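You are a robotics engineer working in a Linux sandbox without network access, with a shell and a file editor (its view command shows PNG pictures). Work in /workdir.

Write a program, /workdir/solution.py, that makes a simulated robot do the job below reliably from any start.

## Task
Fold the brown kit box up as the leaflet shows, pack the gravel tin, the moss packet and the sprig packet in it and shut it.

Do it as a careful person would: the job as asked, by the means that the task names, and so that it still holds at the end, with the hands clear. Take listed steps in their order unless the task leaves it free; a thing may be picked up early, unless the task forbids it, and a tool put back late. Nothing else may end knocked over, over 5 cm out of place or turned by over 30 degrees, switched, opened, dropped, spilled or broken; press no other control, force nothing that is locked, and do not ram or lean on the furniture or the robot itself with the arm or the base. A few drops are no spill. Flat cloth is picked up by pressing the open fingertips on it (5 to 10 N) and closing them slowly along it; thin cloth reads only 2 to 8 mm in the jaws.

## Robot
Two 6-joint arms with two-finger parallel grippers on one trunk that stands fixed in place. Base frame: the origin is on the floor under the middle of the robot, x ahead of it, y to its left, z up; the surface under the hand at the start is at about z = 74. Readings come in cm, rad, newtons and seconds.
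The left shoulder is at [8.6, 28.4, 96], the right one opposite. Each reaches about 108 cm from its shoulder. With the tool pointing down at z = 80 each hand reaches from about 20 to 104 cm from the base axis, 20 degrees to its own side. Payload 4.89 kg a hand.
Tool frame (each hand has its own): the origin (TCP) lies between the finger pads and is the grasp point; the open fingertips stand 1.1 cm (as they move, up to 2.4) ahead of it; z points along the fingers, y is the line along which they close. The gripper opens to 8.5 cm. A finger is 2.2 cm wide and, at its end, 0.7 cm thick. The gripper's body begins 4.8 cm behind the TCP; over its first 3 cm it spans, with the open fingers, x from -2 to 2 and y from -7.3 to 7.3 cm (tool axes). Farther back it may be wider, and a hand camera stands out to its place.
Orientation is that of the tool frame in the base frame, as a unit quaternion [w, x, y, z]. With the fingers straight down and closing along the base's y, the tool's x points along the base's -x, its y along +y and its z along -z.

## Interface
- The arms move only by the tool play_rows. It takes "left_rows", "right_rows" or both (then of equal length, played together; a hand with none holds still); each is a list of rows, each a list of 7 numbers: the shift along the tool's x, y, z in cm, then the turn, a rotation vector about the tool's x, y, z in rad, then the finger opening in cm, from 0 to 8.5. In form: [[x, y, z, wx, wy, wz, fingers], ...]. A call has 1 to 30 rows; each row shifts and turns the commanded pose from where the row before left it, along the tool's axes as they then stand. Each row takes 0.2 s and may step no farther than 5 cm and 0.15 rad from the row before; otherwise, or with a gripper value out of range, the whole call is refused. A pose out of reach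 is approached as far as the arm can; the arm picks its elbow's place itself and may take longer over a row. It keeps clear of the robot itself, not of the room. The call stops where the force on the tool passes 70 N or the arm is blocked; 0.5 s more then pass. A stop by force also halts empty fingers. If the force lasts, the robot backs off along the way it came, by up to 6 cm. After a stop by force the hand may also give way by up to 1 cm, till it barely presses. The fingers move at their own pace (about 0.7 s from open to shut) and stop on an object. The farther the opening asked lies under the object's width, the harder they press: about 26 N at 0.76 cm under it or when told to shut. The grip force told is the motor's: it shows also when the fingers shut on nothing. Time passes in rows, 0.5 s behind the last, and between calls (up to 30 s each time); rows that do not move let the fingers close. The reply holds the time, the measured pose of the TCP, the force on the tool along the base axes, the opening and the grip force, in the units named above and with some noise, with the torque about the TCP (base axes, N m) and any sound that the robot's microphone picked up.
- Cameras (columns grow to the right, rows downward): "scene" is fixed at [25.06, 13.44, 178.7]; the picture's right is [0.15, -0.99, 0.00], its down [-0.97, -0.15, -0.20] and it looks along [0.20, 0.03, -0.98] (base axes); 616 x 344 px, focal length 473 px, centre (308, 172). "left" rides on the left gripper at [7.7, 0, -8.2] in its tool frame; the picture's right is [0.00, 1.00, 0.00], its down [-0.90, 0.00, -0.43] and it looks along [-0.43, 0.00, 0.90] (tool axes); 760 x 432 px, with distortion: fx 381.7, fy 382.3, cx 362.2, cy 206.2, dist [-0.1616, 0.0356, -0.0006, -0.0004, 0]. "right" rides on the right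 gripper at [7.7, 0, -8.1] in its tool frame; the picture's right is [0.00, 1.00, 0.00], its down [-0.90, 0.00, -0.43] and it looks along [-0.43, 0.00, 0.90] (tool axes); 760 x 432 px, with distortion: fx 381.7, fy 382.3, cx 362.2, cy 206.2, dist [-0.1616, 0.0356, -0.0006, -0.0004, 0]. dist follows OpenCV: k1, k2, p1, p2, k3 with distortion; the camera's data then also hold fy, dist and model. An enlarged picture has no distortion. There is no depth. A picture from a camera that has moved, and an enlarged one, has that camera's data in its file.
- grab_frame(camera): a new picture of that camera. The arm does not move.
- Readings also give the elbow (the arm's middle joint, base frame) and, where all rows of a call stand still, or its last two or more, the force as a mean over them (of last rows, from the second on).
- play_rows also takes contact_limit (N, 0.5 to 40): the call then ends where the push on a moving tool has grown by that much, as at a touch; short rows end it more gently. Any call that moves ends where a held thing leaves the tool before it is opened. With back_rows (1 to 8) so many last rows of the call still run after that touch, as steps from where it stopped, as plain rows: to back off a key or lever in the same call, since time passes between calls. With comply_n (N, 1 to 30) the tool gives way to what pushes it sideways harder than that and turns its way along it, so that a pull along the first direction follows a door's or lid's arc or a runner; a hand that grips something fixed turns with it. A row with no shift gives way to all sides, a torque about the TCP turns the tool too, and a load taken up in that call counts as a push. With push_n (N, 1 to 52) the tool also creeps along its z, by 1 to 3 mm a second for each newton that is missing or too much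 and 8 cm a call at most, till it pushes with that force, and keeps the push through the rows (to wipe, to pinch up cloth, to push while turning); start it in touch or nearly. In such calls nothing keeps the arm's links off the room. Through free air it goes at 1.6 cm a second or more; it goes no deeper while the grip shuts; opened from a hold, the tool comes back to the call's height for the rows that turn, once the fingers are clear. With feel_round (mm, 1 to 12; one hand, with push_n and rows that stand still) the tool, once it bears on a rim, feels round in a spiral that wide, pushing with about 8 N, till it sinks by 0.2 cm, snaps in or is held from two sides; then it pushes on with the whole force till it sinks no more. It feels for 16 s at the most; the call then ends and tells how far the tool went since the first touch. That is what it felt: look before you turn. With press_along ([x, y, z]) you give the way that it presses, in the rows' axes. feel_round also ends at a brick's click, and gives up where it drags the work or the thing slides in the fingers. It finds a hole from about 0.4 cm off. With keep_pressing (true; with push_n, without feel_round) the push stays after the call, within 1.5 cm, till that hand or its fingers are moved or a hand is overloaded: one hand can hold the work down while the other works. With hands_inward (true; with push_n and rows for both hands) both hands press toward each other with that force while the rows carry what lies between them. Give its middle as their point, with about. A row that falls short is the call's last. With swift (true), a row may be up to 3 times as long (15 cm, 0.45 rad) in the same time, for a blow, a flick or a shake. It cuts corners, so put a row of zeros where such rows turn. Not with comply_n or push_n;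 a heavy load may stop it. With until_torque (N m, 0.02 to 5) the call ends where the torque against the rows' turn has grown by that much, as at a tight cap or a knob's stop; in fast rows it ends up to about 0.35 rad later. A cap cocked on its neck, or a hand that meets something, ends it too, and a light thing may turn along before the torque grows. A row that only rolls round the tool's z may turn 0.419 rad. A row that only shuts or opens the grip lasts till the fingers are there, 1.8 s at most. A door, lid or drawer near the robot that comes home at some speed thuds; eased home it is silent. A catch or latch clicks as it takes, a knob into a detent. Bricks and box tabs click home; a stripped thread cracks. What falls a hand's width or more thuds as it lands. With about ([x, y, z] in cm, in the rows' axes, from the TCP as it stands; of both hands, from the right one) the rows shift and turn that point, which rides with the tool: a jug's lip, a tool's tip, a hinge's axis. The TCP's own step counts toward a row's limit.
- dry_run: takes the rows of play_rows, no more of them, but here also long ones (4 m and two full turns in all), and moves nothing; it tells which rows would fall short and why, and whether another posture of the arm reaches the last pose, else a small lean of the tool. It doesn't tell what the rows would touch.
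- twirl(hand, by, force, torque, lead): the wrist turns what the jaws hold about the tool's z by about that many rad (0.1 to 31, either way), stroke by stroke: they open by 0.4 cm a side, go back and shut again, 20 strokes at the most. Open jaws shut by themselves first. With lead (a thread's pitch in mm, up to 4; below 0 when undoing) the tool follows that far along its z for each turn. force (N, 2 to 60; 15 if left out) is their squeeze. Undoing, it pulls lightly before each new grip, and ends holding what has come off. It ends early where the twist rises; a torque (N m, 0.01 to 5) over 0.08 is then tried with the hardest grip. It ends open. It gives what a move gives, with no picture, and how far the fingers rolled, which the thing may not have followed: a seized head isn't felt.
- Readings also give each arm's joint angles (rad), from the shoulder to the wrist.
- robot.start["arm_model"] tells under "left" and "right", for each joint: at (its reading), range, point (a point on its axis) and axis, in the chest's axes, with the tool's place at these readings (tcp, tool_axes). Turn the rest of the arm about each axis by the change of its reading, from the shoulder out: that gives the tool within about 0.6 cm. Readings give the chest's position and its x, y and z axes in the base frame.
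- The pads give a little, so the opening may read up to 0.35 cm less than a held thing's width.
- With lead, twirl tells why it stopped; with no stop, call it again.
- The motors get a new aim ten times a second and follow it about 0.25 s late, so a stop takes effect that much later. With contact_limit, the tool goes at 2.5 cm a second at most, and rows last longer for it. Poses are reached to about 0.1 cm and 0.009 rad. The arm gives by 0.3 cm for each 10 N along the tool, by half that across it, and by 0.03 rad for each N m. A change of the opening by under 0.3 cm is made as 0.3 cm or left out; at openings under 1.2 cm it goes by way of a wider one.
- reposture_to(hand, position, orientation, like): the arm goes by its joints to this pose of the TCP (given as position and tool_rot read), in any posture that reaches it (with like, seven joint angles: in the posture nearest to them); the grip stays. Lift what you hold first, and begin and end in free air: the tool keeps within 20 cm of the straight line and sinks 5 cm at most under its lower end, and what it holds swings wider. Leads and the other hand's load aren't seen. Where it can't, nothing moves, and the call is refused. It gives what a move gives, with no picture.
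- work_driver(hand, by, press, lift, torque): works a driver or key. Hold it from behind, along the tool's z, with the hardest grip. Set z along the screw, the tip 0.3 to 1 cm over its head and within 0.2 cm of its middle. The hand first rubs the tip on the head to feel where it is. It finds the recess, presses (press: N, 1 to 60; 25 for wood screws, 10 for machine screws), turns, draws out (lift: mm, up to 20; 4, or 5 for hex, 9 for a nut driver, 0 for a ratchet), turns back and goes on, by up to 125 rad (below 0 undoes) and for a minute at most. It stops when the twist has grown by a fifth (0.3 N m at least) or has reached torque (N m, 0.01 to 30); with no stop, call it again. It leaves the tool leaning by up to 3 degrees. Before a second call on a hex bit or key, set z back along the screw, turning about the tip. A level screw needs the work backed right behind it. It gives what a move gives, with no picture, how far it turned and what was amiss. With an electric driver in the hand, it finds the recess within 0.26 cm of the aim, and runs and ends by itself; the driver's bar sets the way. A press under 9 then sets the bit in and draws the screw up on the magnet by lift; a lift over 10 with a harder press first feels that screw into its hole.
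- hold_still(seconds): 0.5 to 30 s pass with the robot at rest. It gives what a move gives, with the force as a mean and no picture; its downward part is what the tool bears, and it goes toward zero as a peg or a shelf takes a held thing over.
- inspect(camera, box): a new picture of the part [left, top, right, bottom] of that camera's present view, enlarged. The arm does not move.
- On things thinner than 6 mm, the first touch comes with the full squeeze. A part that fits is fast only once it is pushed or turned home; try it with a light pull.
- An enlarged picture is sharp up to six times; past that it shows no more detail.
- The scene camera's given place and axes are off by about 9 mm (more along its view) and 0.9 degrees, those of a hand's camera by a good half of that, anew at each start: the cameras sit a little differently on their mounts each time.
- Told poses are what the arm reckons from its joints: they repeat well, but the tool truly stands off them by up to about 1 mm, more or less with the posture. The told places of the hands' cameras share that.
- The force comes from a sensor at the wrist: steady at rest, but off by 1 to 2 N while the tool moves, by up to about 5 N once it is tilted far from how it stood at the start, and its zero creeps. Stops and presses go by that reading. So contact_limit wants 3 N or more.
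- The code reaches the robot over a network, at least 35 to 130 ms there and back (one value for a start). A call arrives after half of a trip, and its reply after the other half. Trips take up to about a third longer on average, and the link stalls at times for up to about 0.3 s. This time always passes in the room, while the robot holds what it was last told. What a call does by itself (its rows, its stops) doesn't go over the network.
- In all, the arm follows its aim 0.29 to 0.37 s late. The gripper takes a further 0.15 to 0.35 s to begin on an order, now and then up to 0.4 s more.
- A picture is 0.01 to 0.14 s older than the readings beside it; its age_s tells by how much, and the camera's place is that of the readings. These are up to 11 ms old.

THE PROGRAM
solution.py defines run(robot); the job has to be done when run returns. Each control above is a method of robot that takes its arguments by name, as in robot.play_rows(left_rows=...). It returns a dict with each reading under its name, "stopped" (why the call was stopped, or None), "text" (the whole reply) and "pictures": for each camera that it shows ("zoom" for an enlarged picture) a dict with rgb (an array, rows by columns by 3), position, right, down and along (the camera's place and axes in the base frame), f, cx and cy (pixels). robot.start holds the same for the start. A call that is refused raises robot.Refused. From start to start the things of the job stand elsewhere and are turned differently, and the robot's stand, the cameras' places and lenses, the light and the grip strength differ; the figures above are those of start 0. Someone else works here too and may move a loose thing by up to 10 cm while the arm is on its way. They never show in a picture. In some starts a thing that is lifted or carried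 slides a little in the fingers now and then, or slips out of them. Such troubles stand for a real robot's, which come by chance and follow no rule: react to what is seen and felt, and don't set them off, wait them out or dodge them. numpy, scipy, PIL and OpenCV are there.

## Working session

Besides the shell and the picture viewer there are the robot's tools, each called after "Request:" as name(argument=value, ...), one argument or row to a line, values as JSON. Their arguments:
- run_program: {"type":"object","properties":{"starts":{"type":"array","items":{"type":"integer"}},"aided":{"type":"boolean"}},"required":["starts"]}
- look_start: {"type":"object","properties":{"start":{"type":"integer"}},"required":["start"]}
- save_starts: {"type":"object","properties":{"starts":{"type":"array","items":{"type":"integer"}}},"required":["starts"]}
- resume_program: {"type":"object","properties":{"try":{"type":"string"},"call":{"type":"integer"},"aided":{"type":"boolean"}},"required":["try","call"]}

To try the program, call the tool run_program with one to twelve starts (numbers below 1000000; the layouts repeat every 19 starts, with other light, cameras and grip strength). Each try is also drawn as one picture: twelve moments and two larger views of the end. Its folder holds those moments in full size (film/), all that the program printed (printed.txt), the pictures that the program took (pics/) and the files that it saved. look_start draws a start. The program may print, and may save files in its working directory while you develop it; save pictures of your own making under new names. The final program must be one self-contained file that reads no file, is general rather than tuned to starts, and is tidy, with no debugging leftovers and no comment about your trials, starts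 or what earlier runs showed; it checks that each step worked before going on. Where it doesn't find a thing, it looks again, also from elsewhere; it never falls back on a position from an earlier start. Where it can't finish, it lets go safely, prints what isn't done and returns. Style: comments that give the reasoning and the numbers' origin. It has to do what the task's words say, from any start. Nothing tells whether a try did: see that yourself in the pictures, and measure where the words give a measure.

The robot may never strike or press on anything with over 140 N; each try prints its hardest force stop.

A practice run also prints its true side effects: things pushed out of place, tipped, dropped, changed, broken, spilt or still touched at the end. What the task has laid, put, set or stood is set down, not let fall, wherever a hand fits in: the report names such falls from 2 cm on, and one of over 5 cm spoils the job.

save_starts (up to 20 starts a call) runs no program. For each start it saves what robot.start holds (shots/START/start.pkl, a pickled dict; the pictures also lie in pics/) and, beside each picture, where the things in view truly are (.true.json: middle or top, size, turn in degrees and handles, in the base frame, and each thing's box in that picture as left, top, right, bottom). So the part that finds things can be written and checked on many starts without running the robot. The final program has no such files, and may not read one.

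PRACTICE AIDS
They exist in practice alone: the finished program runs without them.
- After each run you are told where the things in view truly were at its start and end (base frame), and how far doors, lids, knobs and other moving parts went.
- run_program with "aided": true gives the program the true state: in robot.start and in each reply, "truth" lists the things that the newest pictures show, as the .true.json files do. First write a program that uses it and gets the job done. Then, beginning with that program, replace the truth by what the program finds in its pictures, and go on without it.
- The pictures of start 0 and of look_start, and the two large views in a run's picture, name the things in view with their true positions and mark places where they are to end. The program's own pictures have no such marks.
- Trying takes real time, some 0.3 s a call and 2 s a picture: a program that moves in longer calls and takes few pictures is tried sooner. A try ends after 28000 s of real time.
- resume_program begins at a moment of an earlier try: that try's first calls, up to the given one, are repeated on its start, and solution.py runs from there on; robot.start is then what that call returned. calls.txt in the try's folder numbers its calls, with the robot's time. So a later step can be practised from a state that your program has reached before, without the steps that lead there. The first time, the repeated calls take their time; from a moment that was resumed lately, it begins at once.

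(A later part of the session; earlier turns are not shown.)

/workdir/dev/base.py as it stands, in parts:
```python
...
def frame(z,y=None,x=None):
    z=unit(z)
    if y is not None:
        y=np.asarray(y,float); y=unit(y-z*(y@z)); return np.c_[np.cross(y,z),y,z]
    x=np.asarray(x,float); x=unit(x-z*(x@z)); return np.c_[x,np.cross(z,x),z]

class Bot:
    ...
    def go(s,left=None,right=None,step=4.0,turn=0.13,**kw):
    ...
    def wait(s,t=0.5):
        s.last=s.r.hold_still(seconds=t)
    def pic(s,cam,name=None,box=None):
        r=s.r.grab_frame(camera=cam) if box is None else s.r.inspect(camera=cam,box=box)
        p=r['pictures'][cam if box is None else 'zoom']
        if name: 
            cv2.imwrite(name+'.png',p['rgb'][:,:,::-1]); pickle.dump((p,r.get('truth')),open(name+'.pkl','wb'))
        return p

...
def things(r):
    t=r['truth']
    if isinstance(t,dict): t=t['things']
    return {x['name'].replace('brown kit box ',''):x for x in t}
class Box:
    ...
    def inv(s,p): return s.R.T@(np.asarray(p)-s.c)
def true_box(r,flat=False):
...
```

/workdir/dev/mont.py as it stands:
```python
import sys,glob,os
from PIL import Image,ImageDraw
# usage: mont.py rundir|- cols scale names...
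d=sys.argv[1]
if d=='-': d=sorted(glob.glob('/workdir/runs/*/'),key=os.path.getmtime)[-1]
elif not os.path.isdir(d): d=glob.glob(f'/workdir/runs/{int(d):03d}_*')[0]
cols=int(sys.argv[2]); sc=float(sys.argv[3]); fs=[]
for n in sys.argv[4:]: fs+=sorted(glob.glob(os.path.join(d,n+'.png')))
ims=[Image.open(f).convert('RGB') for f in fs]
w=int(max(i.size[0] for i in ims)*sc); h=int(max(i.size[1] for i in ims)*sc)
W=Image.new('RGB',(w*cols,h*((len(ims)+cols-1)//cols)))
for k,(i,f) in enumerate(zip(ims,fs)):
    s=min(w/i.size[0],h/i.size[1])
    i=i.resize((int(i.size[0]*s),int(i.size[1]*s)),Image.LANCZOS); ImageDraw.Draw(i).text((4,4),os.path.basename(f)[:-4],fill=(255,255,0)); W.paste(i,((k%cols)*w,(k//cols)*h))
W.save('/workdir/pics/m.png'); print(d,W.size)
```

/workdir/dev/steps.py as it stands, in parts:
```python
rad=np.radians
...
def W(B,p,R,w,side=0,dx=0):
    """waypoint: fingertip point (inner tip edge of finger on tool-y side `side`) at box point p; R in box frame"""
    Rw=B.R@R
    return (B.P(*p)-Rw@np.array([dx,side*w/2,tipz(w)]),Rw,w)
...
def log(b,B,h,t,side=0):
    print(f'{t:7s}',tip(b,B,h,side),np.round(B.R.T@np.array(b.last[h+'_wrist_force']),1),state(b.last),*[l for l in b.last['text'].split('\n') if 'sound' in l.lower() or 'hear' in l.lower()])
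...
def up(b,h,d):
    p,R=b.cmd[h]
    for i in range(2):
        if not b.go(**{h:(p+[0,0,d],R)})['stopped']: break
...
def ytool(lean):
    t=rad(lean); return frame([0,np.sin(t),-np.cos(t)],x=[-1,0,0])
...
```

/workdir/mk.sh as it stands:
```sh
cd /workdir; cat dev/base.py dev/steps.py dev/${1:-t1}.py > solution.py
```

Request:
resume_program(
  try="029_start0",
  call=77,
  aided=true,
)

```text
start 0: the program ran to its end; ended at 198 s after 26 calls; force stops 0; side effects: refill front is still touched; refill inner is still touched; refill right side is still touched; picture: runs/030_start0/film.png
truly, at the start (base frame, cm): brown kit box middle [42.5, 22.5, 74.1], turned -8.0 degrees; gravel tin middle [48.6, -15.0, 75.0], turned -128.0 degrees; brown kit box inside top [42.5, 22.7, 74.3], turned -8.0 degrees; moss packet middle [36.6, -18.9, 75.0], turned 28.0 degrees; sprig packet middle [67.0, -2.5, 75.0], turned -123.0 degrees; leaflet middle [77.9, 28.3, 87.3], turned -91.0 degrees; brown kit box right lid wing middle [56.8, 45.1, 74.1], turned to 0.0 degrees (shut 90.0, open 0.0); brown kit box right back ear middle [56.0, 32.9, 74.1], turned to 0.0 degrees (shut 90.0, open 0.0); brown kit box lid middle [46.0, 46.4, 74.1], turned to 0.0 degrees (shut 90.0, open 0.0); brown kit box back wall middle [44.3, 34.7, 74.1], turned to -0.0 degrees (shut 90.0, open 0.0); brown kit box right side middle [54.2, 20.8, 74.1], turned to 0.0 degrees (shut 90.0, open 0.0); brown kit box lid flap middle [47.7, 57.6, 74.1], turned to 0.0 degrees (shut 90.0, open 0.0); brown kit box right front ear middle [52.4, 8.6, 74.1], turned to -0.0 degrees (shut 90.0, open 0.0); brown kit box left lid wing middle [35.4, 48.3, 74.1], turned to 0.0 degrees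 (shut 90.0, open 0.0); brown kit box left back ear middle [32.6, 36.4, 74.1], turned to 0.0 degrees (shut 90.0, open 0.0); brown kit box inner wall middle [39.8, 4.4, 74.1], turned to -0.0 degrees (shut 90.0, open 0.0)
truly, at the end (base frame, cm): brown kit box middle [42.6, 22.5, 74.1], turned -8.0 degrees; gravel tin middle [48.6, -15.0, 75.0], turned -128.0 degrees; brown kit box inside top [42.6, 22.7, 74.3], turned -8.0 degrees; moss packet middle [36.6, -18.9, 75.0], turned 28.0 degrees; sprig packet middle [67.0, -2.5, 75.0], turned -123.0 degrees; brown kit box inner wall middle [41.4, 14.2, 77.0], turned to 78.7 degrees (shut 90.0, open 0.0); brown kit box front wall middle [41.2, 12.9, 76.8], turned to 88.8 degrees (shut 90.0, open 0.0); brown kit box wall top middle [41.2, 13.2, 79.5], turned to 85.9 degrees (shut 90.0, open 0.0); brown kit box right side middle [51.6, 21.2, 76.8], turned to 89.9 degrees (shut 90.0, open 0.0); brown kit box left front ear middle [35.1, 14.2, 76.8], turned to 89.5 degrees (shut 90.0, open 0.0); brown kit box right front ear middle [47.4, 12.4, 76.8], turned to 89.5 degrees (shut 90.0, open 0.0); brown kit box right back ear middle [53.4, 33.3, 76.8], turned to 0.1 degrees (shut 90.0, open 0.0); brown kit box left side middle [33.5, 23.8, 76.8], turned to 89.7 degrees (shut 90.0, open 0.0); brown kit box back wall middle [44.4, 34.7, 74.1], turned to 0.1 degrees (shut 90.0, open 0.0); brown kit box left back ear middle [35.3, 36.0, 76.8], turned to -0.2 degrees (shut 90.0, open 0.0); brown kit box right lid wing middle [56.8, 45.2, 74.2], turned to 0.0 degrees (shut 90.0, open 0.0)
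truly, parts that move: brown kit box right lid wing turns from 90 (shut) to 0 (open) degrees: 0 at the start, 0 to 0 on the way, 0 at the end; brown kit box right back ear turns from 90 (shut) to 0 (open) degrees: 0 at the start, 0 to 0.1 on the way, 0.1 at the end; brown kit box lid turns from 90 (shut) to 0 (open) degrees: 0 at the start, 0 to 0 on the way, 0 at the end; brown kit box back wall turns from 90 (shut) to 0 (open) degrees: -0 at the start, -0 to 0.1 on the way, 0.1 at the end; brown kit box right side turns from 90 (shut) to 0 (open) degrees: 0 at the start, 0 to 90.1 on the way, 89.9 at the end; brown kit box lid flap turns from 90 (shut) to 0 (open) degrees: 0 at the start, 0 to 0 on the way, 0 at the end; brown kit box right front ear turns from 90 (shut) to 0 (open) degrees: -0 at the start, -0 to 108.8 on the way, 89.5 at the end; brown kit box left lid wing turns from 90 (shut) to 0 (open) degrees: 0 at the start, 0 to 0 on the way, 0 at the end
0       [-1.   -6.04  7.04] [-0.  -3.1  2.8] LS=81 RS=90 LFE=103 RFE=107 FW=91 WT=56 IW=15 | [42.6, 22.7, 74.1] -9 t0
flat    [-1.01 -5.66  6.11] [-0.3 -3.8  5.6] LS=84 RS=90 LFE=107 RFE=109 FW=91 WT=68 IW=16 | [42.6, 22.7, 74.1] -9 t0
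w1.4    [-0.99 -5.91  6.  ] [0.  1.2 4.1] LS=85 RS=90 LFE=103 RFE=90 FW=88 WT=73 IW=15 | [42.6, 22.7, 74.1] -9 t0
w2.8    [-1.03 -5.86  5.99] [-0.8  1.5  4.2] LS=86 RS=90 LFE=100 RFE=90 FW=87 WT=76 IW=14 | [42.6, 22.7, 74.1] -9 t0
w4.0    [-1.03 -5.85  5.99] [-0.8  1.3  3.5] LS=86 RS=90 LFE=100 RFE=90 FW=88 WT=76 IW=13 | [42.6, 22.7, 74.1] -9 t0
z5.3    [-1.03 -6.    5.3 ] [-0.3  0.2  5.7] LS=89 RS=90 LFE=98 RFE=90 FW=87 WT=85 IW=14 | [42.6, 22.7, 74.1] -9 t0
STOPPED stopped in row 2 (right hand): the held thing left the tool; the commanded pose is now the measured one
z4.5    [-1.02 -5.99  4.66] [ 0.2 -0.6  2.9] LS=91 RS=90 LFE=95 RFE=90 FW=88 WT=95 IW=12 | [42.6, 22.7, 74.1] -9 t0
z3.7    [-1.02 -5.97  3.94] [-0.3  0.6  7.5] LS=92 RS=90 LFE=94 RFE=90 FW=89 WT=94 IW=24 | [42.6, 22.7, 74.1] -9 t0
z2.8    [-1.02 -6.06  2.86] [-0.5  0.3  4.5] LS=91 RS=90 LFE=91 RFE=90 FW=89 WT=98 IW=36 | [42.6, 22.7, 74.1] -9 t0
z1.9    [-1.03 -6.09  1.94] [-0.   0.9  3.9] LS=91 RS=90 LFE=90 RFE=90 FW=89 WT=98 IW=43 | [42.6, 22.7, 74.1] -9 t0
STOPPED stopped in row 2 (right hand): the held thing left the tool; the commanded pose is now the measured one
w3      [-1.03 -6.82  1.57] [1.2 2.2 0.9] LS=91 RS=90 LFE=90 RFE=90 FW=89 WT=97 IW=54 | [42.6, 22.7, 74.1] -9 t0
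w2      [-0.97 -7.81  1.48] [1.5 7.7 3.2] LS=90 RS=90 LFE=90 RFE=90 FW=89 WT=97 IW=63 | [42.6, 22.6, 74.1] -9 t0
shut    [-0.95 -9.03  1.53] [-0.4  5.5  8. ] LS=90 RS=90 LFE=90 RFE=90 FW=89 WT=88 IW=76 | [42.6, 22.5, 74.1] -8 t0
2.07
z0.9    [-0.94 -9.05  1.53] [-1.7  5.4 12.1] LS=90 RS=90 LFE=90 RFE=90 FW=89 WT=87 IW=77 | [42.6, 22.5, 74.1] -8 t0
z0.6    [-0.93 -9.06  1.53] [-2.3  3.  21.6] LS=90 RS=90 LFE=90 RFE=90 FW=89 WT=86 IW=78 | [42.6, 22.5, 74.1] -8 t0
z0.3    [-0.93 -9.07  1.53] [-3.1 -1.5 29.1] LS=90 RS=90 LFE=90 RFE=90 FW=89 WT=86 IW=79 | [42.6, 22.5, 74.1] -8 t0
```

```bash
cd /workdir && python3 dev/mont.py - 3 0.6 's*'
```

```text
/workdir/runs/030_start0/ (1368, 777)
```

View /workdir/pics/m.png

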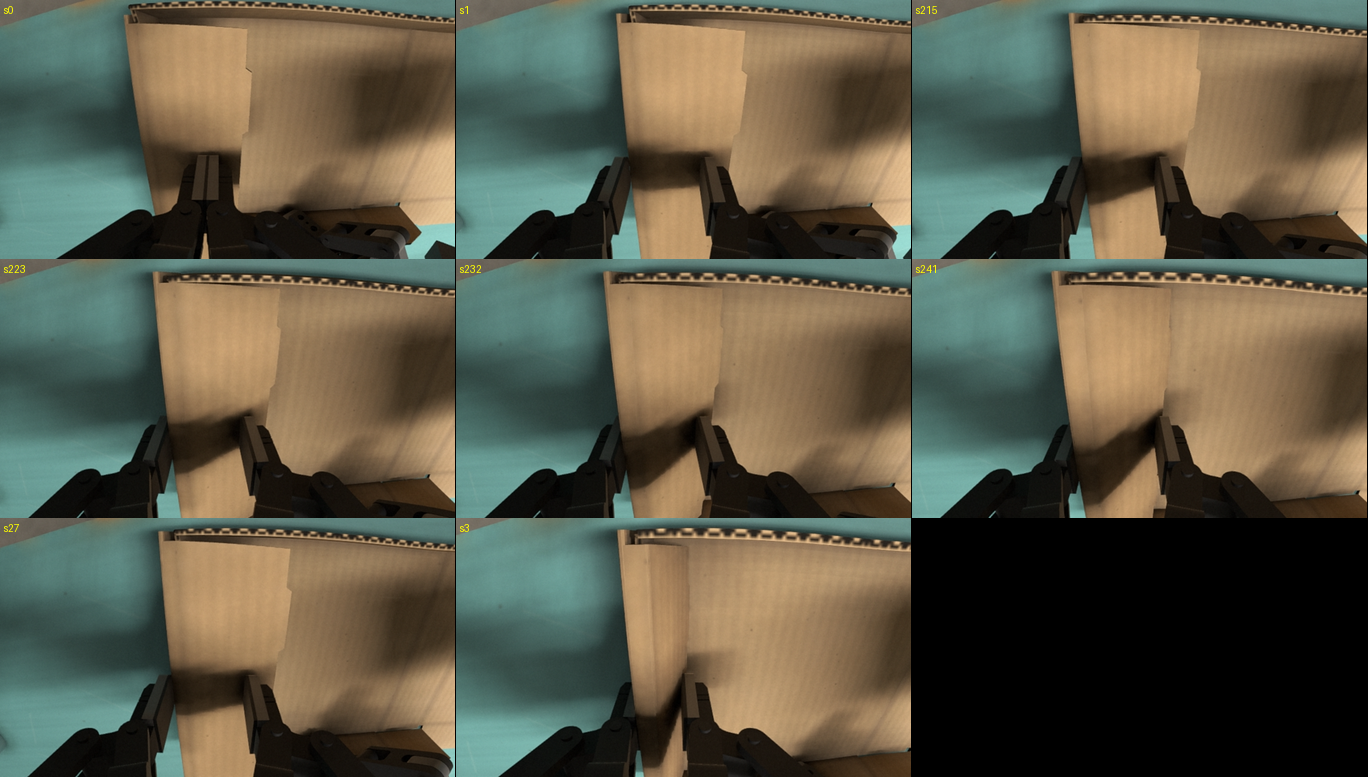

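```bash
cd /workdir && tail -7 runs/030_start0/calls.txt | tr '\n' ';'; cat > dev/t2.py <<'EOF'
def run(robot):
    b=Bot(robot); b.grip['left']=0; b.grip['right']=0; b.pic('scene'); b.wait(); B=true_box(b.last); h='right'
    X=-1; R=ytool(0); log(b,B,h,'0')
    b.cmd[h]=W(B,(X,-9.15,1.2),R,0)[:2]
    for z in (1.5,1.8,2.1,1.8,1.5,1.2,0.9,0.6):
        b.go(right=W(B,(X,-9.15,z),R,0),step=0.1); log(b,B,h,f'z{z}'); print(b.last['right_grip_width'],[l for l in b.last['text'].split('\n') if 'click' in l])
    b.pic('right','s3')
    b.go(right=[W(B,(X,-9.15,1.3),R,4)]*4); log(b,B,h,'open')
    b.go(right=W(B,(X,-9.15,10),R,4)); log(b,B,h,'up')
    b.pic('scene','s1'); b.pic('right','s2')
EOF
sh mk.sh t2
```

```text
97 190.2 s play_rows;98 192.1 s play_rows;99 193.6 s hold_still;100 194.9 s play_rows;101 196.3 s play_rows;102 197.6 s play_rows;103 197.6 s grab_frame;
```

Request:
resume_program(
  try="030_start0",
  call=99,
  aided=true,
)

```text
start 0: the program ran to its end; ended at 209 s after 15 calls; force stops 0; side effects: refill right side is still touched; picture: runs/031_start0/film.png
truly, at the start (base frame, cm): brown kit box middle [42.5, 22.5, 74.1], turned -8.0 degrees; gravel tin middle [48.6, -15.0, 75.0], turned -128.0 degrees; brown kit box inside top [42.5, 22.7, 74.3], turned -8.0 degrees; moss packet middle [36.6, -18.9, 75.0], turned 28.0 degrees; sprig packet middle [67.0, -2.5, 75.0], turned -123.0 degrees; leaflet middle [77.9, 28.3, 87.3], turned -91.0 degrees; brown kit box right lid wing middle [56.8, 45.1, 74.1], turned to 0.0 degrees (shut 90.0, open 0.0); brown kit box right back ear middle [56.0, 32.9, 74.1], turned to 0.0 degrees (shut 90.0, open 0.0); brown kit box lid middle [46.0, 46.4, 74.1], turned to 0.0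 degrees (shut 90.0, open 0.0); brown kit box back wall middle [44.3, 34.7, 74.1], turned to -0.0 degrees (shut 90.0, open 0.0); brown kit box right side middle [54.2, 20.8, 74.1], turned to 0.0 degrees (shut 90.0, open 0.0); brown kit box lid flap middle [47.7, 57.6, 74.1], turned to 0.0 degrees (shut 90.0, open 0.0); brown kit box right front ear middle [52.4, 8.6, 74.1], turned to -0.0 degrees (shut 90.0, open 0.0); brown kit box left lid wing middle [35.4, 48.3, 74.1], turned to 0.0 degrees (shut 90.0, open 0.0); brown kit box left back ear middle [32.6, 36.4, 74.1], turned to 0.0 degrees (shut 90.0, open 0.0); brown kit box inner wall middle [39.8, 4.4, 74.1], turned to -0.0 degrees (shut 90.0, open 0.0)
truly, at the end (base frame, cm): brown kit box middle [42.6, 22.7, 74.1], turned -9.0 degrees; gravel tin middle [48.6, -15.0, 75.0], turned -128.0 degrees; brown kit box inside top [42.7, 22.9, 74.3], turned -9.0 degrees; moss packet middle [36.6, -18.9, 75.0], turned 28.0 degrees; sprig packet middle [67.0, -2.5, 75.0], turned -123.0 degrees; brown kit box right side middle [51.7, 21.3, 76.8], turned to 90.1 degrees (shut 90.0, open 0.0); brown kit box wall top middle [41.2, 13.5, 79.5], turned to 76.4 degrees (shut 90.0, open 0.0); brown kit box right back ear middle [53.6, 33.4, 76.8], turned to 0.1 degrees (shut 90.0, open 0.0); brown kit box inner wall middle [41.2, 13.8, 77.0], turned to 102.6 degrees (shut 90.0, open 0.0); brown kit box front wall middle [41.1, 13.1, 76.8], turned to 89.6 degrees (shut 90.0, open 0.0); brown kit box left front ear middle [35.0, 14.4, 76.9], turned to 89.6 degrees (shut 90.0, open 0.0); brown kit box right front ear middle [47.3, 12.5, 76.8], turned to 89.6 degrees (shut 90.0, open 0.0); brown kit box back wall middle [44.5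, 34.9, 74.2], turned to 0.1 degrees (shut 90.0, open 0.0); brown kit box left side middle [33.5, 24.1, 76.8], turned to 88.5 degrees (shut 90.0, open 0.0); brown kit box left back ear middle [35.4, 36.2, 76.8], turned to -0.2 degrees (shut 90.0, open 0.0); brown kit box right lid wing middle [57.1, 45.2, 74.2], turned to 0.1 degrees (shut 90.0, open 0.0)
truly, parts that move: brown kit box right lid wing turns from 90 (shut) to 0 (open) degrees: 0 at the start, 0 to 0.1 on the way, 0.1 at the end; brown kit box right back ear turns from 90 (shut) to 0 (open) degrees: 0 at the start, 0 to 0.1 on the way, 0.1 at the end; brown kit box lid turns from 90 (shut) to 0 (open) degrees: 0 at the start, 0 to 0 on the way, 0 at the end; brown kit box back wall turns from 90 (shut) to 0 (open) degrees: -0 at the start, -0 to 0.5 on the way, 0.1 at the end; brown kit box right side turns from 90 (shut) to 0 (open) degrees: 0 at the start, 0 to 90.8 on the way, 90.1 at the end; brown kit box lid flap turns from 90 (shut) to 0 (open) degrees: 0 at the start, 0 to 0 on the way, 0 at the end; brown kit box right front ear turns from 90 (shut) to 0 (open) degrees: -0 at the start, -0 to 108.8 on the way, 89.6 at the end; brown kit box left lid wing turns from 90 (shut) to 0 (open) degrees: 0 at the start, 0 to 0 on the way, 0 at the end
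0       [-1.07 -8.81  1.52] [-0.4  5.1  7.7] LS=90 RS=90 LFE=90 RFE=90 FW=89 WT=87 IW=77 | [42.6, 22.5, 74.1] -8 t0
z1.5    [-1.1  -8.85  1.54] [1.2 5.5 1.1] LS=90 RS=90 LFE=90 RFE=90 FW=89 WT=84 IW=81 | [42.6, 22.5, 74.1] -8 t0
2.0 []
z1.8    [-1.16 -9.18  1.68] [ 0.3 -2.3 -1.1] LS=88 RS=90 LFE=90 RFE=90 FW=90 WT=71 IW=109 | [42.6, 22.6, 74.2] -9 t0
0.92 []
z2.1    [-1.16 -9.15  1.86] [ 0.6 -1.4 -5.7] LS=88 RS=91 LFE=90 RFE=90 FW=90 WT=71 IW=109 BW=0 | [42.6, 22.7, 74.3] -9 t1
0.92 []
z1.8    [-1.13 -9.15  1.79] [-0.4 -0.7 -1.3] LS=88 RS=91 LFE=90 RFE=90 FW=90 WT=71 IW=109 | [42.6, 22.7, 74.3] -9 t1
0.92 []
z1.5    [-1.18 -9.11  1.66] [-3.8 -1.8  4. ] LS=88 RS=90 LFE=90 RFE=90 FW=90 WT=71 IW=109 | [42.6, 22.7, 74.2] -9 t0
0.92 []
z1.2    [-1.18 -9.11  1.65] [-4.3 -3.8 11.8] LS=88 RS=90 LFE=90 RFE=90 FW=90 WT=72 IW=109 | [42.6, 22.7, 74.1] -9 t0
0.92 []
z0.9    [-1.17 -9.12  1.64] [-5.4 -5.6 18.6] LS=88 RS=90 LFE=90 RFE=90 FW=90 WT=72 IW=108 | [42.6, 22.7, 74.1] -9 t0
0.92 []
z0.6    [-1.17 -9.1   1.62] [-3.8 -6.7 24.9] LS=88 RS=90 LFE=90 RFE=90 FW=90 WT=74 IW=107 | [42.6, 22.7, 74.1] -9 t0
0.92 []
open    [-1.19 -9.13  1.27] [-0.6 -0.4  0.4] LS=88 RS=90 LFE=90 RFE=90 FW=90 WT=76 IW=103 | [42.6, 22.7, 74.1] -9 t0
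up      [-1.14 -9.14  9.95] [-0.5 -0.3  0. ] LS=88 RS=90 LFE=90 RFE=90 FW=90 WT=76 IW=103 | [42.6, 22.7, 74.1] -9 t0
```

```bash
cd /workdir && tail -3 runs/031_start0/calls.txt | tr '\n' ';'; cat > dev/t2.py <<'EOF'
def run(robot):
    b=Bot(robot); b.grip['left']=0; b.pic('scene'); b.wait(); B=true_box(b.last); h='right'
    X=-1; R=ytool(0); log(b,B,h,'0')
    b.go(right=[W(B,(X,-8.9,8),R,0)]*5+[W(B,(X,-8.9,6.2),R,0)])
    for z in (5.8,5.5,5.2,4.9,4.6,4.3):
        b.go(right=W(B,(X,-8.9,z),R,0),step=0.1); log(b,B,h,f'z{z}'); print([l for l in b.last['text'].split('\n') if not l.startswith(('left','right','chest','time'))])
    b.wait(6)
    b.go(right=W(B,(X,-8.9,10),R,0)); log(b,B,h,'up')
    b.wait(5); log(b,B,h,'up')
    b.go(left=[(*b.cmd['left'],4)]*4); up(b,'left',8)
    b.wait(5); log(b,B,h,'up')
    b.pic('scene','s1'); b.pic('right','s2')
EOF
sh mk.sh t2
```

```text
112 208.5 s play_rows;113 208.6 s grab_frame;114 208.6 s grab_frame;
```

Request:
resume_program(
  try="031_start0",
  call=112,
  aided=true,
)

```text
start 0: the program ran to its end; ended at 242 s after 17 calls; force stops 0; side effects: none; picture: runs/032_start0/film.png
truly, at the start (base frame, cm): brown kit box middle [42.5, 22.5, 74.1], turned -8.0 degrees; gravel tin middle [48.6, -15.0, 75.0], turned -128.0 degrees; brown kit box inside top [42.5, 22.7, 74.3], turned -8.0 degrees; moss packet middle [36.6, -18.9, 75.0], turned 28.0 degrees; sprig packet middle [67.0, -2.5, 75.0], turned -123.0 degrees; leaflet middle [77.9, 28.3, 87.3], turned -91.0 degrees; brown kit box right lid wing middle [56.8, 45.1, 74.1], turned to 0.0 degrees (shut 90.0, open 0.0); brown kit box right back ear middle [56.0, 32.9, 74.1], turned to 0.0 degrees (shut 90.0, open 0.0); brown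 kit box lid middle [46.0, 46.4, 74.1], turned to 0.0 degrees (shut 90.0, open 0.0); brown kit box back wall middle [44.3, 34.7, 74.1], turned to -0.0 degrees (shut 90.0, open 0.0); brown kit box right side middle [54.2, 20.8, 74.1], turned to 0.0 degrees (shut 90.0, open 0.0); brown kit box lid flap middle [47.7, 57.6, 74.1], turned to 0.0 degrees (shut 90.0, open 0.0); brown kit box right front ear middle [52.4, 8.6, 74.1], turned to -0.0 degrees (shut 90.0, open 0.0); brown kit box left lid wing middle [35.4, 48.3, 74.1], turned to 0.0 degrees (shut 90.0, open 0.0); brown kit box left back ear middle [32.6, 36.4, 74.1], turned to 0.0 degrees (shut 90.0, open 0.0); brown kit box inner wall middle [39.8, 4.4, 74.1], turned to -0.0 degrees (shut 90.0, open 0.0)
truly, at the end (base frame, cm): brown kit box middle [42.2, 22.8, 74.1], turned -9.0 degrees; gravel tin middle [48.6, -15.0, 75.0], turned -128.0 degrees; brown kit box inside top [42.2, 23.0, 74.3], turned -9.0 degrees; moss packet middle [36.6, -18.9, 75.0], turned 28.0 degrees; sprig packet middle [67.0, -2.5, 75.0], turned -123.0 degrees; brown kit box wall top middle [40.7, 13.6, 79.4], turned to 93.9 degrees (shut 90.0, open 0.0); brown kit box right side middle [51.2, 21.4, 76.8], turned to 90.0 degrees (shut 90.0, open 0.0); brown kit box inner wall middle [40.8, 14.0, 76.8], turned to 85.4 degrees (shut 90.0, open 0.0); brown kit box front wall middle [40.6, 13.2, 76.8], turned to 89.5 degrees (shut 90.0, open 0.0); brown kit box left front ear middle [34.5, 14.6, 76.8], turned to 89.6 degrees (shut 90.0, open 0.0); brown kit box right front ear middle [46.8, 12.6, 76.8], turned to 89.6 degrees (shut 90.0, open 0.0); brown kit box right back ear middle [53.1, 33.5, 76.8], turned to 0.1 degrees (shut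 90.0, open 0.0); brown kit box left side middle [33.1, 24.2, 76.8], turned to 89.7 degrees (shut 90.0, open 0.0); brown kit box back wall middle [44.1, 35.0, 74.2], turned to 0.0 degrees (shut 90.0, open 0.0); brown kit box left back ear middle [35.0, 36.4, 76.8], turned to -0.2 degrees (shut 90.0, open 0.0); brown kit box right lid wing middle [56.7, 45.3, 74.2], turned to 0.1 degrees (shut 90.0, open 0.0)
truly, parts that move: brown kit box right lid wing turns from 90 (shut) to 0 (open) degrees: 0 at the start, 0 to 0.1 on the way, 0.1 at the end; brown kit box right back ear turns from 90 (shut) to 0 (open) degrees: 0 at the start, 0 to 0.1 on the way, 0.1 at the end; brown kit box lid turns from 90 (shut) to 0 (open) degrees: 0 at the start, 0 to 0 on the way, 0 at the end; brown kit box back wall turns from 90 (shut) to 0 (open) degrees: -0 at the start, -0 to 0.5 on the way, 0 at the end; brown kit box right side turns from 90 (shut) to 0 (open) degrees: 0 at the start, 0 to 90.8 on the way, 90 at the end; brown kit box lid flap turns from 90 (shut) to 0 (open) degrees: 0 at the start, 0 to 0 on the way, 0 at the end; brown kit box right front ear turns from 90 (shut) to 0 (open) degrees: -0 at the start, -0 to 90.1 on the way, 89.6 at the end; brown kit box left lid wing turns from 90 (shut) to 0 (open) degrees: 0 at the start, 0 to 0 on the way, 0 at the end
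0       [-1.04 -9.34  9.95] [-0.2 -0.4 -0.2] LS=88 RS=90 LFE=90 RFE=90 FW=90 WT=77 IW=102 | [42.6, 22.7, 74.1] -9 t0
z5.8    [-0.96 -8.87  5.75] [-0.3 -0.1  0.2] LS=89 RS=90 LFE=90 RFE=90 FW=90 WT=77 IW=102 | [42.6, 22.7, 74.1] -9 t0
[]
z5.5    [-1.   -8.88  5.68] [-0.1 -0.2  3.8] LS=89 RS=90 LFE=90 RFE=90 FW=90 WT=80 IW=100 | [42.6, 22.7, 74.1] -9 t0
[]
z5.2    [-1.01 -8.83  5.64] [-1.1 -1.3 10.8] LS=89 RS=90 LFE=90 RFE=90 FW=90 WT=81 IW=98 | [42.6, 22.7, 74.1] -9 t0 heard: click, click
['heard: click, click']
z4.9    [-0.98 -8.76  5.63] [-1.7 -2.9 15. ] LS=89 RS=90 LFE=91 RFE=90 FW=90 WT=81 IW=98 | [42.6, 22.7, 74.1] -9 t0
[]
z4.6    [-0.98 -8.73  5.54] [-2.9 -2.1 20.6] LS=89 RS=90 LFE=91 RFE=90 FW=90 WT=89 IW=91 | [42.6, 22.7, 74.1] -9 t0
[]
z4.3    [-0.98 -8.73  5.5 ] [-4.  -3.8 25.4] LS=89 RS=90 LFE=90 RFE=90 FW=90 WT=91 IW=88 | [42.6, 22.7, 74.1] -9 t0
[]
up      [-0.99 -8.86  9.95] [-0.4 -0.7 -0.2] LS=90 RS=90 LFE=90 RFE=90 FW=90 WT=94 IW=85 | [42.6, 22.7, 74.1] -9 t0
up      [-1.   -8.88  9.97] [-0.5 -0.4 -0.2] LS=90 RS=90 LFE=90 RFE=90 FW=90 WT=94 IW=85 | [42.6, 22.7, 74.1] -9 t0
up      [-0.99 -8.85  9.95] [-0.2 -0.5  0.1] LS=90 RS=90 LFE=90 RFE=90 FW=90 WT=94 IW=85 | [42.2, 22.8, 74.1] -9 t0
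```

```bash
cd /workdir
python3 - <<'EOF'
import pickle,numpy as np
np.set_printoptions(precision=3,suppress=True,linewidth=200)
for n in (0,5):
    s=pickle.load(open(f'/workdir/shots/{n}/start.pkl','rb'))
    print([k for k in s])
    for h in('left','right'):
        m=s['arm_model'][h]; print(h,{k:v for k,v in m.items() if k!='joints'})
        for j in m.get('joints',[]): print('  ',j)
    print(s['text'][-600:])
EOF
```

```text
['stopped', 'text', 'time_s', 'left_position', 'left_tool_rot', 'left_wrist_force', 'left_moment', 'left_grip_width', 'left_finger_force', 'left_joint angles', 'left_elbow', 'right_position', 'right_tool_rot', 'right_wrist_force', 'right_moment', 'right_grip_width', 'right_finger_force', 'right_joint angles', 'right_elbow', 'chest position', 'chest axes', 'pictures', 'arm_model']
left {'at': [-0.18937, 0.14888, 0.0, 1.75929, 1.90817, 1.5708, -0.18919], 'range': [[-2.96706, 2.96706], [-1.65806, 1.95477], [0.0, 0.0], [0.03491, 2.86234], [-1.15192, 4.76475], [-2.96706, 2.96706], [-3.05433, 3.05433]], 'point': [[6.0, 42.0, 0.0], [8.6, 28.45, 0.0], [8.6, 28.45, 0.0], [12.33, 42.5, 42.03], [48.65, 49.47, 29.06], [51.05, 36.99, 29.06], [60.87, 38.88, 19.06]], 'axis': [[0.0, 0.0, -1.0], [-0.1883, 0.9821, 0.0], [0.0, 0.0, 0.0], [-0.1883, 0.9821, 0.0], [0.1883, -0.9821, 0.0], [0.9821, 0.1883, 0.0001], [-0.0001, 0.0, 1.0]], 'slides': [False, False, False, False, False, False, False], 'tcp': [60.87, 38.88, 4.85], 'tool_axes': [[-1.0, -0.0002, -0.0001], [-0.0002, 1.0, 0.0], [0.0001, 0.0, -1.0]]}
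right {'at': [0.25744, 0.38345, 0.0, 1.47358, 1.85598, 1.56975, 0.25656], 'range': [[-2.96706, 2.96706], [-1.65806, 1.95477], [0.0, 0.0], [0.03491, 2.86234], [-1.15192, 4.76475], [-2.96706, 2.96706], [-3.05433, 3.05433]], 'point': [[6.0, -42.0, 0.0], [2.49, -28.65, 0.0], [2.49, -28.65, 0.0], [21.2, -37.28, 39.41], [57.56, -27.7, 28.35], [54.33, -15.42, 28.35], [63.99, -12.87, 18.34]], 'axis': [[0.0, 0.0, 1.0], [-0.2546, 0.9671, 0.0], [0.0, 0.0, 0.0], [-0.2546, 0.9671, 0.0], [0.2546, -0.9671, 0.0], [-0.9671, -0.2546, 0.001], [-0.0012, 0.0008, -1.0]], 'slides': [False, False, False, False, False, False, False], 'tcp': [63.97, -12.86, 4.14], 'tool_axes': [[-1.0, -0.0008, 0.0012], [-0.0008, 1.0, 0.0008], [-0.0012, 0.0008, -1.0]]}
rist_force: [0.0, 0.0, 0.0]
left_moment: [0.0, 0.0, 0.0]
left_grip_width: 8.51
left_finger_force: 0.0
left_joint angles: [-0.19, 0.148, 0.0, 1.759, 1.908, 1.571, -0.188]
left_elbow: [12.31, 42.51, 137.99]
right_position: [63.97, -12.87, 100.14]
right_tool_rot: [-0.001, 0.0, 1.0, 0.0]
right_wrist_force: [0.0, 0.0, 0.0]
right_moment: [0.0, 0.0, 0.0]
right_grip_width: 8.51
right_finger_force: 0.1
right_joint angles: [0.257, 0.384, 0.0, 1.473, 1.855, 1.569, 0.257]
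right_elbow: [21.2, -37.29, 135.38]
chest position: [0.01, 0.01, 95.99]
chest axes: [[1.0, 0.0, 0.0], [0.0, 1.0, 0.0], [0.0, 0.0, 1.0]]
['stopped', 'text', 'time_s', 'left_position', 'left_tool_rot', 'left_wrist_force', 'left_moment', 'left_grip_width', 'left_finger_force', 'left_joint angles', 'left_elbow', 'right_position', 'right_tool_rot', 'right_wrist_force', 'right_moment', 'right_grip_width', 'right_finger_force', 'right_joint angles', 'right_elbow', 'chest position', 'chest axes', 'pictures', 'arm_model']
left {'at': [-0.06964, 0.13701, 0.0, 1.62543, 1.76261, 1.5708, -0.06929], 'range': [[-2.96706, 2.96706], [-1.65806, 1.95477], [0.0, 0.0], [0.03491, 2.86234], [-1.15192, 4.76475], [-2.96706, 2.96706], [-3.05433, 3.05433]], 'point': [[6.0, 42.0, 0.0], [6.96, 28.23, 0.0], [6.96, 28.23, 0.0], [11.84, 41.71, 42.1], [50.23, 44.38, 34.63], [51.12, 31.71, 34.63], [61.09, 32.41, 24.63]], 'axis': [[0.0, 0.0, -1.0], [-0.0695, 0.9976, 0.0], [0.0, 0.0, 0.0], [-0.0695, 0.9976, 0.0], [0.0695, -0.9976, 0.0], [0.9976, 0.0695, 0.0001], [-0.0001, 0.0, 1.0]], 'slides': [False, False, False, False, False, False, False], 'tcp': [61.09, 32.41, 10.43], 'tool_axes': [[-1.0, -0.0002, -0.0001], [-0.0002, 1.0, 0.0], [0.0001, 0.0, -1.0]]}
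right {'at': [0.16214, 0.36687, 0.0, 1.52542, 1.89211, 1.56923, 0.16424], 'range': [[-2.96706, 2.96706], [-1.65806, 1.95477], [0.0, 0.0], [0.03491, 2.86234], [-1.15192, 4.76475], [-2.96706, 2.96706], [-3.05433, 3.05433]], 'point': [[6.0, -42.0, 0.0], [3.77, -28.38, 0.0], [3.77, -28.38, 0.0], [20.93, -38.85, 39.67], [57.64, -32.84, 27.28], [55.59, -20.31, 27.28], [65.45, -18.68, 17.28]], 'axis': [[0.0, 0.0, 1.0], [-0.1615, 0.9869, 0.0], [0.0, 0.0, 0.0], [-0.1615, 0.9869, 0.0], [0.1615, -0.9869, 0.0], [-0.9869, -0.1615, 0.0003], [-0.0006, 0.0014, -1.0]], 'slides': [False, False, False, False, False, False, False], 'tcp': [65.44, -18.66, 3.07], 'tool_axes': [[-1.0, 0.002, 0.0006], [0.002, 1.0, 0.0014], [-0.0006, 0.0014, -1.0]]}
wrist_force: [0.0, 0.0, 0.0]
left_moment: [0.0, 0.0, 0.0]
left_grip_width: 8.52
left_finger_force: 0.1
left_joint angles: [-0.07, 0.138, 0.0, 1.625, 1.763, 1.571, -0.07]
left_elbow: [11.81, 41.68, 138.09]
right_position: [65.44, -18.66, 99.07]
right_tool_rot: [0.0, 0.001, 1.0, 0.001]
right_wrist_force: [0.0, 0.0, 0.0]
right_moment: [0.0, 0.0, 0.0]
right_grip_width: 8.52
right_finger_force: 0.1
right_joint angles: [0.162, 0.367, 0.0, 1.525, 1.892, 1.569, 0.164]
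right_elbow: [20.89, -38.8, 135.68]
chest position: [-0.02, 0.02, 96.0]
chest axes: [[1.0, 0.0, 0.0], [0.0, 1.0, 0.0], [0.0, 0.0, 1.0]]
```

```bash
cd /workdir && cat dev/rect.py | head -30; cat > dev/lay.py <<'EOF'
import pickle,json,numpy as np,cv2
exec(open('/workdir/dev/base.py').read())
def proj(p,P):
    d=P-np.array(p['position']); z=d@np.array(p['along'])
    return np.stack([p['cx']+p['f']*(d@np.array(p['right']))/z,p['cy']+p['f']*(d@np.array(p['down']))/z],-1)
S=3; X,Y=np.meshgrid(np.arange(105,10,-1/S),np.arange(85,-60,-1/S),indexing='ij')
ims=[]
for n in range(19):
    s=pickle.load(open(f'/workdir/shots/{n}/start.pkl','rb')); p=s['pictures']['scene']
    uv=proj(p,np.stack([X,Y,X*0+74],-1)).astype(np.float32)
    im=cv2.remap(np.ascontiguousarray(p['rgb'][:,:,::-1]),uv[...,0],uv[...,1],cv2.INTER_LINEAR)
    for x in range(20,101,20): cv2.line(im,(0,int((105-x)*S)),(8,int((105-x)*S)),(0,255,255),1)
    cv2.line(im,(85*S,0),(85*S,95*S),(0,255,255),1); cv2.line(im,(0,int((105-40)*S)),(145*S,int((105-40)*S)),(0,255,255),1)
    cv2.putText(im,str(n),(5,20),0,0.7,(0,0,255),2); ims.append(im)
    T=things({'truth':json.load(open(f'/workdir/shots/{n}/pics/000_scene.true.json'))})
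    B=true_box({'truth':list(T.values())},True)
    print(n,B.c[:2].round(0),round(np.degrees(B.a)),'leaf',T['leaflet']['centre'][:2] if 'leaflet' in T else None,T['leaflet']['yaw'] if 'leaflet' in T else None,[B.inv(T[k]['centre'])[:2].round(0).tolist() for k in('gravel tin','moss packet','sprig packet') if k in T])
ims.append(ims[0]*0)
cv2.imwrite('/workdir/pics/m.png',np.vstack([np.hstack(ims[i:i+4]) for i in range(0,20,4)]))
EOF
python3 dev/lay.py
```

```text
import pickle,numpy as np,cv2
def project(p,P):
    d=np.asarray(P,float)-p['position']
    z=d@p['along']; x=(d@p['right'])/z; y=(d@p['down'])/z
    if 'dist' in p and p['dist'] is not None:
        k1,k2,p1,p2,k3=p['dist']; r2=x*x+y*y; s=1+k1*r2+k2*r2*r2+k3*r2**3
        x,y=x*s+2*p1*x*y+p2*(r2+2*x*x),y*s+p1*(r2+2*y*y)+2*p2*x*y
    return np.stack([p['f']*x+p['cx'],p.get('fy',p['f'])*y+p['cy']],-1)
if __name__=='__main__':
    out=[]
    for i in range(3):
        p,tr=pickle.load(open(f'runs/004_start0/blank{i}.pkl','rb'))
        a=np.radians(-8.4); c=np.array([42.5,22.5]); S=24
        X,Y=np.meshgrid(np.arange(-17,17,1/S),np.arange(-23,40,1/S),indexing='ij')
        P=np.stack([c[0]+np.cos(a)*X-np.sin(a)*Y,c[1]+np.sin(a)*X+np.cos(a)*Y,0*X+74.3],-1)
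        uv=project(p,P).astype(np.float32)
        im=cv2.remap(p['rgb'],uv[...,0],uv[...,1],cv2.INTER_CUBIC)[:,:,::-1].copy()
        for x in range(-15,17,5): cv2.line(im,(0,(x+17)*S),(im.shape[1],(x+17)*S),(255,0,0),1)
        for y in range(-20,40,5): cv2.line(im,((y+23)*S,0),((y+23)*S,im.shape[0]),(255,0,0),1); cv2.putText(im,str(y),((y+23)*S,15),0,0.5,(255,255,255))
        out.append(im)
    cv2.imwrite('pics/m.png',np.vstack([out[0],out[2]]))
0 [42. 23.] -8 leaf [77.9, 28.3] -91.0 [[12.0, -36.0], [0.0, -42.0], [28.0, -21.0]]
1 [39. 21.] 13 leaf [73.6, 33.8] -98.0 [[-18.0, -23.0], [-8.0, -28.0], [9.0, -37.0]]
2 [39. -2.] -2 leaf [72.2, 20.8] -86.0 [[16.0, -32.0], [-5.0, -31.0], [21.0, -12.0]]
3 [43. 22.] 0 leaf [75.3, 36.8] -91.0 [[-11.0, -33.0], [-0.0, -28.0], [21.0, -29.0]]
4 [50. 21.] -5 leaf [83.7, 18.7] -98.0 [[-12.0, -30.0], [12.0, -37.0], [8.0, -27.0]]
5 [48. 18.] -1 leaf [78.4, 16.1] -103.0 [[1.0, -28.0], [-12.0, -30.0], [16.0, -36.0]]
6 [50.  6.] -19 leaf [85.8, 9.8] -96.0 [[4.0, -29.0], [27.0, -28.0], [26.0, -18.0]]
7 [50.  9.] -2 leaf [81.2, 29.1] -91.0 [[-11.0, -30.0], [17.0, -17.0], [5.0, -36.0]]
8 [39. 20.] -37 leaf [77.5, 27.7] -90.0 [[25.0, -7.0], [28.0, -31.0], [24.0, -20.0]]
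9 [40. 25.] 18 leaf [68.3, 37.8] -90.0 [[3.0, -45.0], [-23.0, -30.0], [-13.0, -34.0]]
10 [39. 12.] -19 leaf [77.7, 21.1] -95.0 [[18.0, -23.0], [6.0, -29.0], [29.0, -27.0]]
11 [47. 20.] -11 leaf [77.5, 37.1] -85.0 [[24.0, -19.0], [-4.0, -28.0], [11.0, -34.0]]
12 [47.  8.] -19 leaf [83.0, 17.2] -91.0 [[22.0, -9.0], [24.0, -24.0], [-3.0, -34.0]]
13 [48. 20.] -13 leaf None None [[33.0, -13.0], [10.0, -30.0], [11.0, -44.0]]
14 [50. 10.] 34 leaf [87.4, 13.1] -87.0 [[-24.0, -23.0], [-16.0, -33.0], [-34.0, -27.0]]
15 [49. 12.] 23 leaf [86.2, 13.7] -88.0 [[-17.0, -26.0], [-4.0, -39.0], [6.0, -41.0]]
16 [51.  8.] 14 leaf [81.3, 2.6] -100.0 [[-17.0, -27.0], [-5.0, -41.0], [-6.0, -28.0]]
17 [40. 20.] 7 leaf [71.2, 27.4] -79.0 [[-2.0, -39.0], [-15.0, -20.0], [9.0, -33.0]]
18 [42. 15.] 1 leaf [69.4, 34.9] -96.0 [[21.0, -19.0], [-14.0, -32.0], [-2.0, -28.0]]
```

View /workdir/pics/m.png

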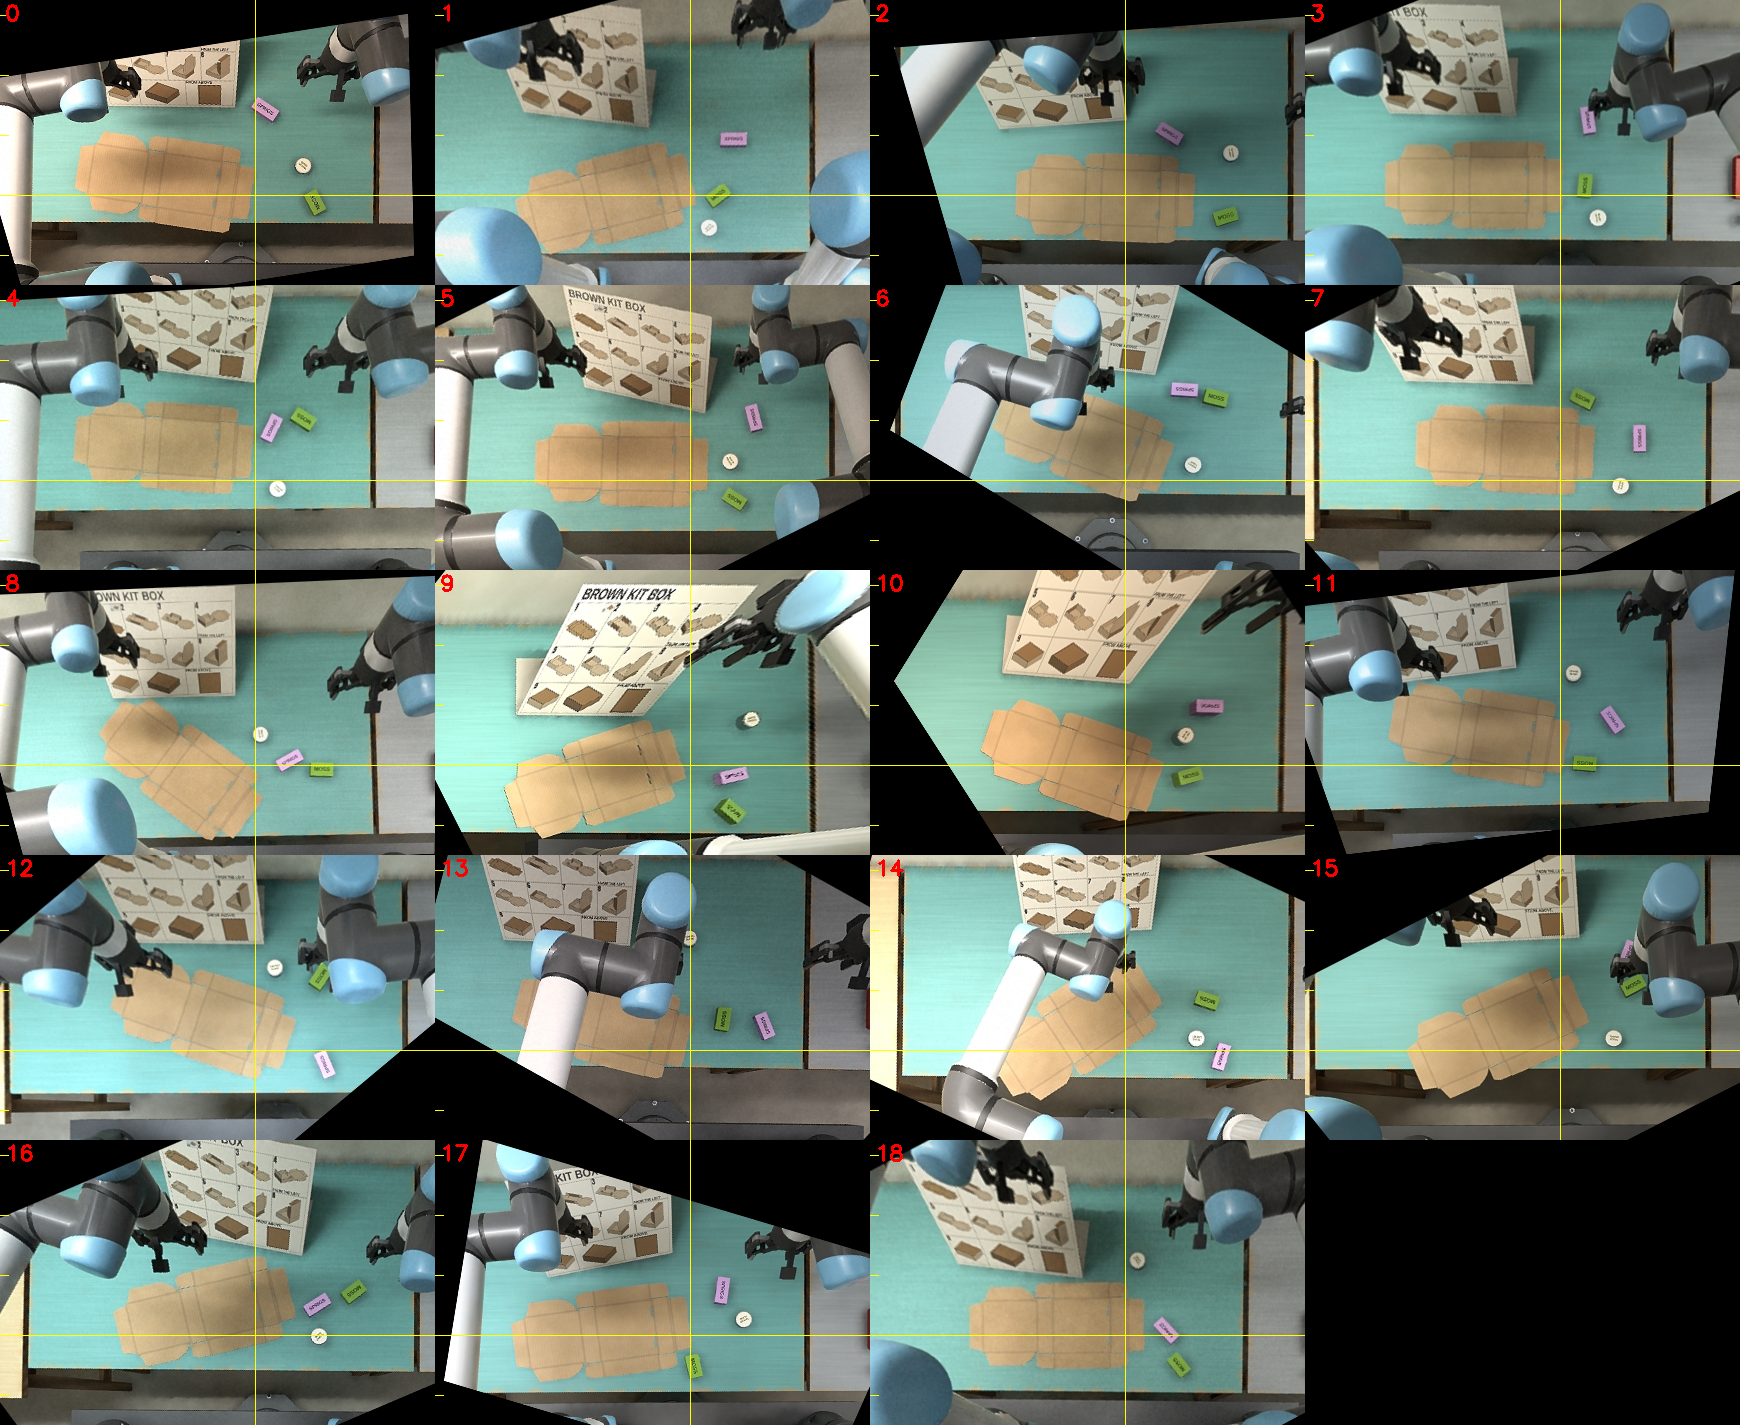

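```bash
cd /workdir && cat > dev/t2.py <<'EOF'
import re
def dry(b,h,wps):
    rows=b.rows(h,wps,[1]*len(wps))
    r=b.r.dry_run(**{h+'_rows':rows})
    return r['text']
def run(robot):
    b=Bot(robot); B=Box((0,0),0); first=set()
    t=rad(30)
    for name,h,R,ys in (('Lvert+Y','left',frame([0,0,-1],x=[0,1,0]),range(0,71,10)),('Lvert-Y','left',frame([0,0,-1],x=[0,-1,0]),range(0,71,10)),
        ('Lnear5','left',frame([np.sin(rad(8)),0,-1],x=[0,1,0]),range(0,71,10)),
        ('Lhold','left',frame([0,-np.sin(t),-np.cos(t)],x=[0,1,0]),range(0,71,10)),
        ('Lylean','left',frame([0,-np.sin(t),-np.cos(t)],x=[-1,0,0]),range(0,71,10)),
        ('Rnear5','right',frame([np.sin(rad(8)),0,-1],x=[0,-1,0]),range(-30,41,10))):
        out=[]
        for y in ys:
            xs=list(range(46,17,-2))
            wps=[W(B,(46,y,12),R,0)]+[W(B,(x,y,0.5),R,0) for x in xs]
            tx=dry(b,h,wps)
            m=re.search(r'row (\d+)',tx)
            why=re.search(r'\(row \d+: ([^;]*)',tx)
            if m and len(first)<2: first.add(tx); print(tx[:400])
            out.append(f"{y}:{xs[max(0,int(m.group(1))-2)] if m else '-'}{why.group(1)[:14] if why else ''}")
        print(name,' '.join(out))
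EOF
sh mk.sh t2
```

```text
(no output)
```

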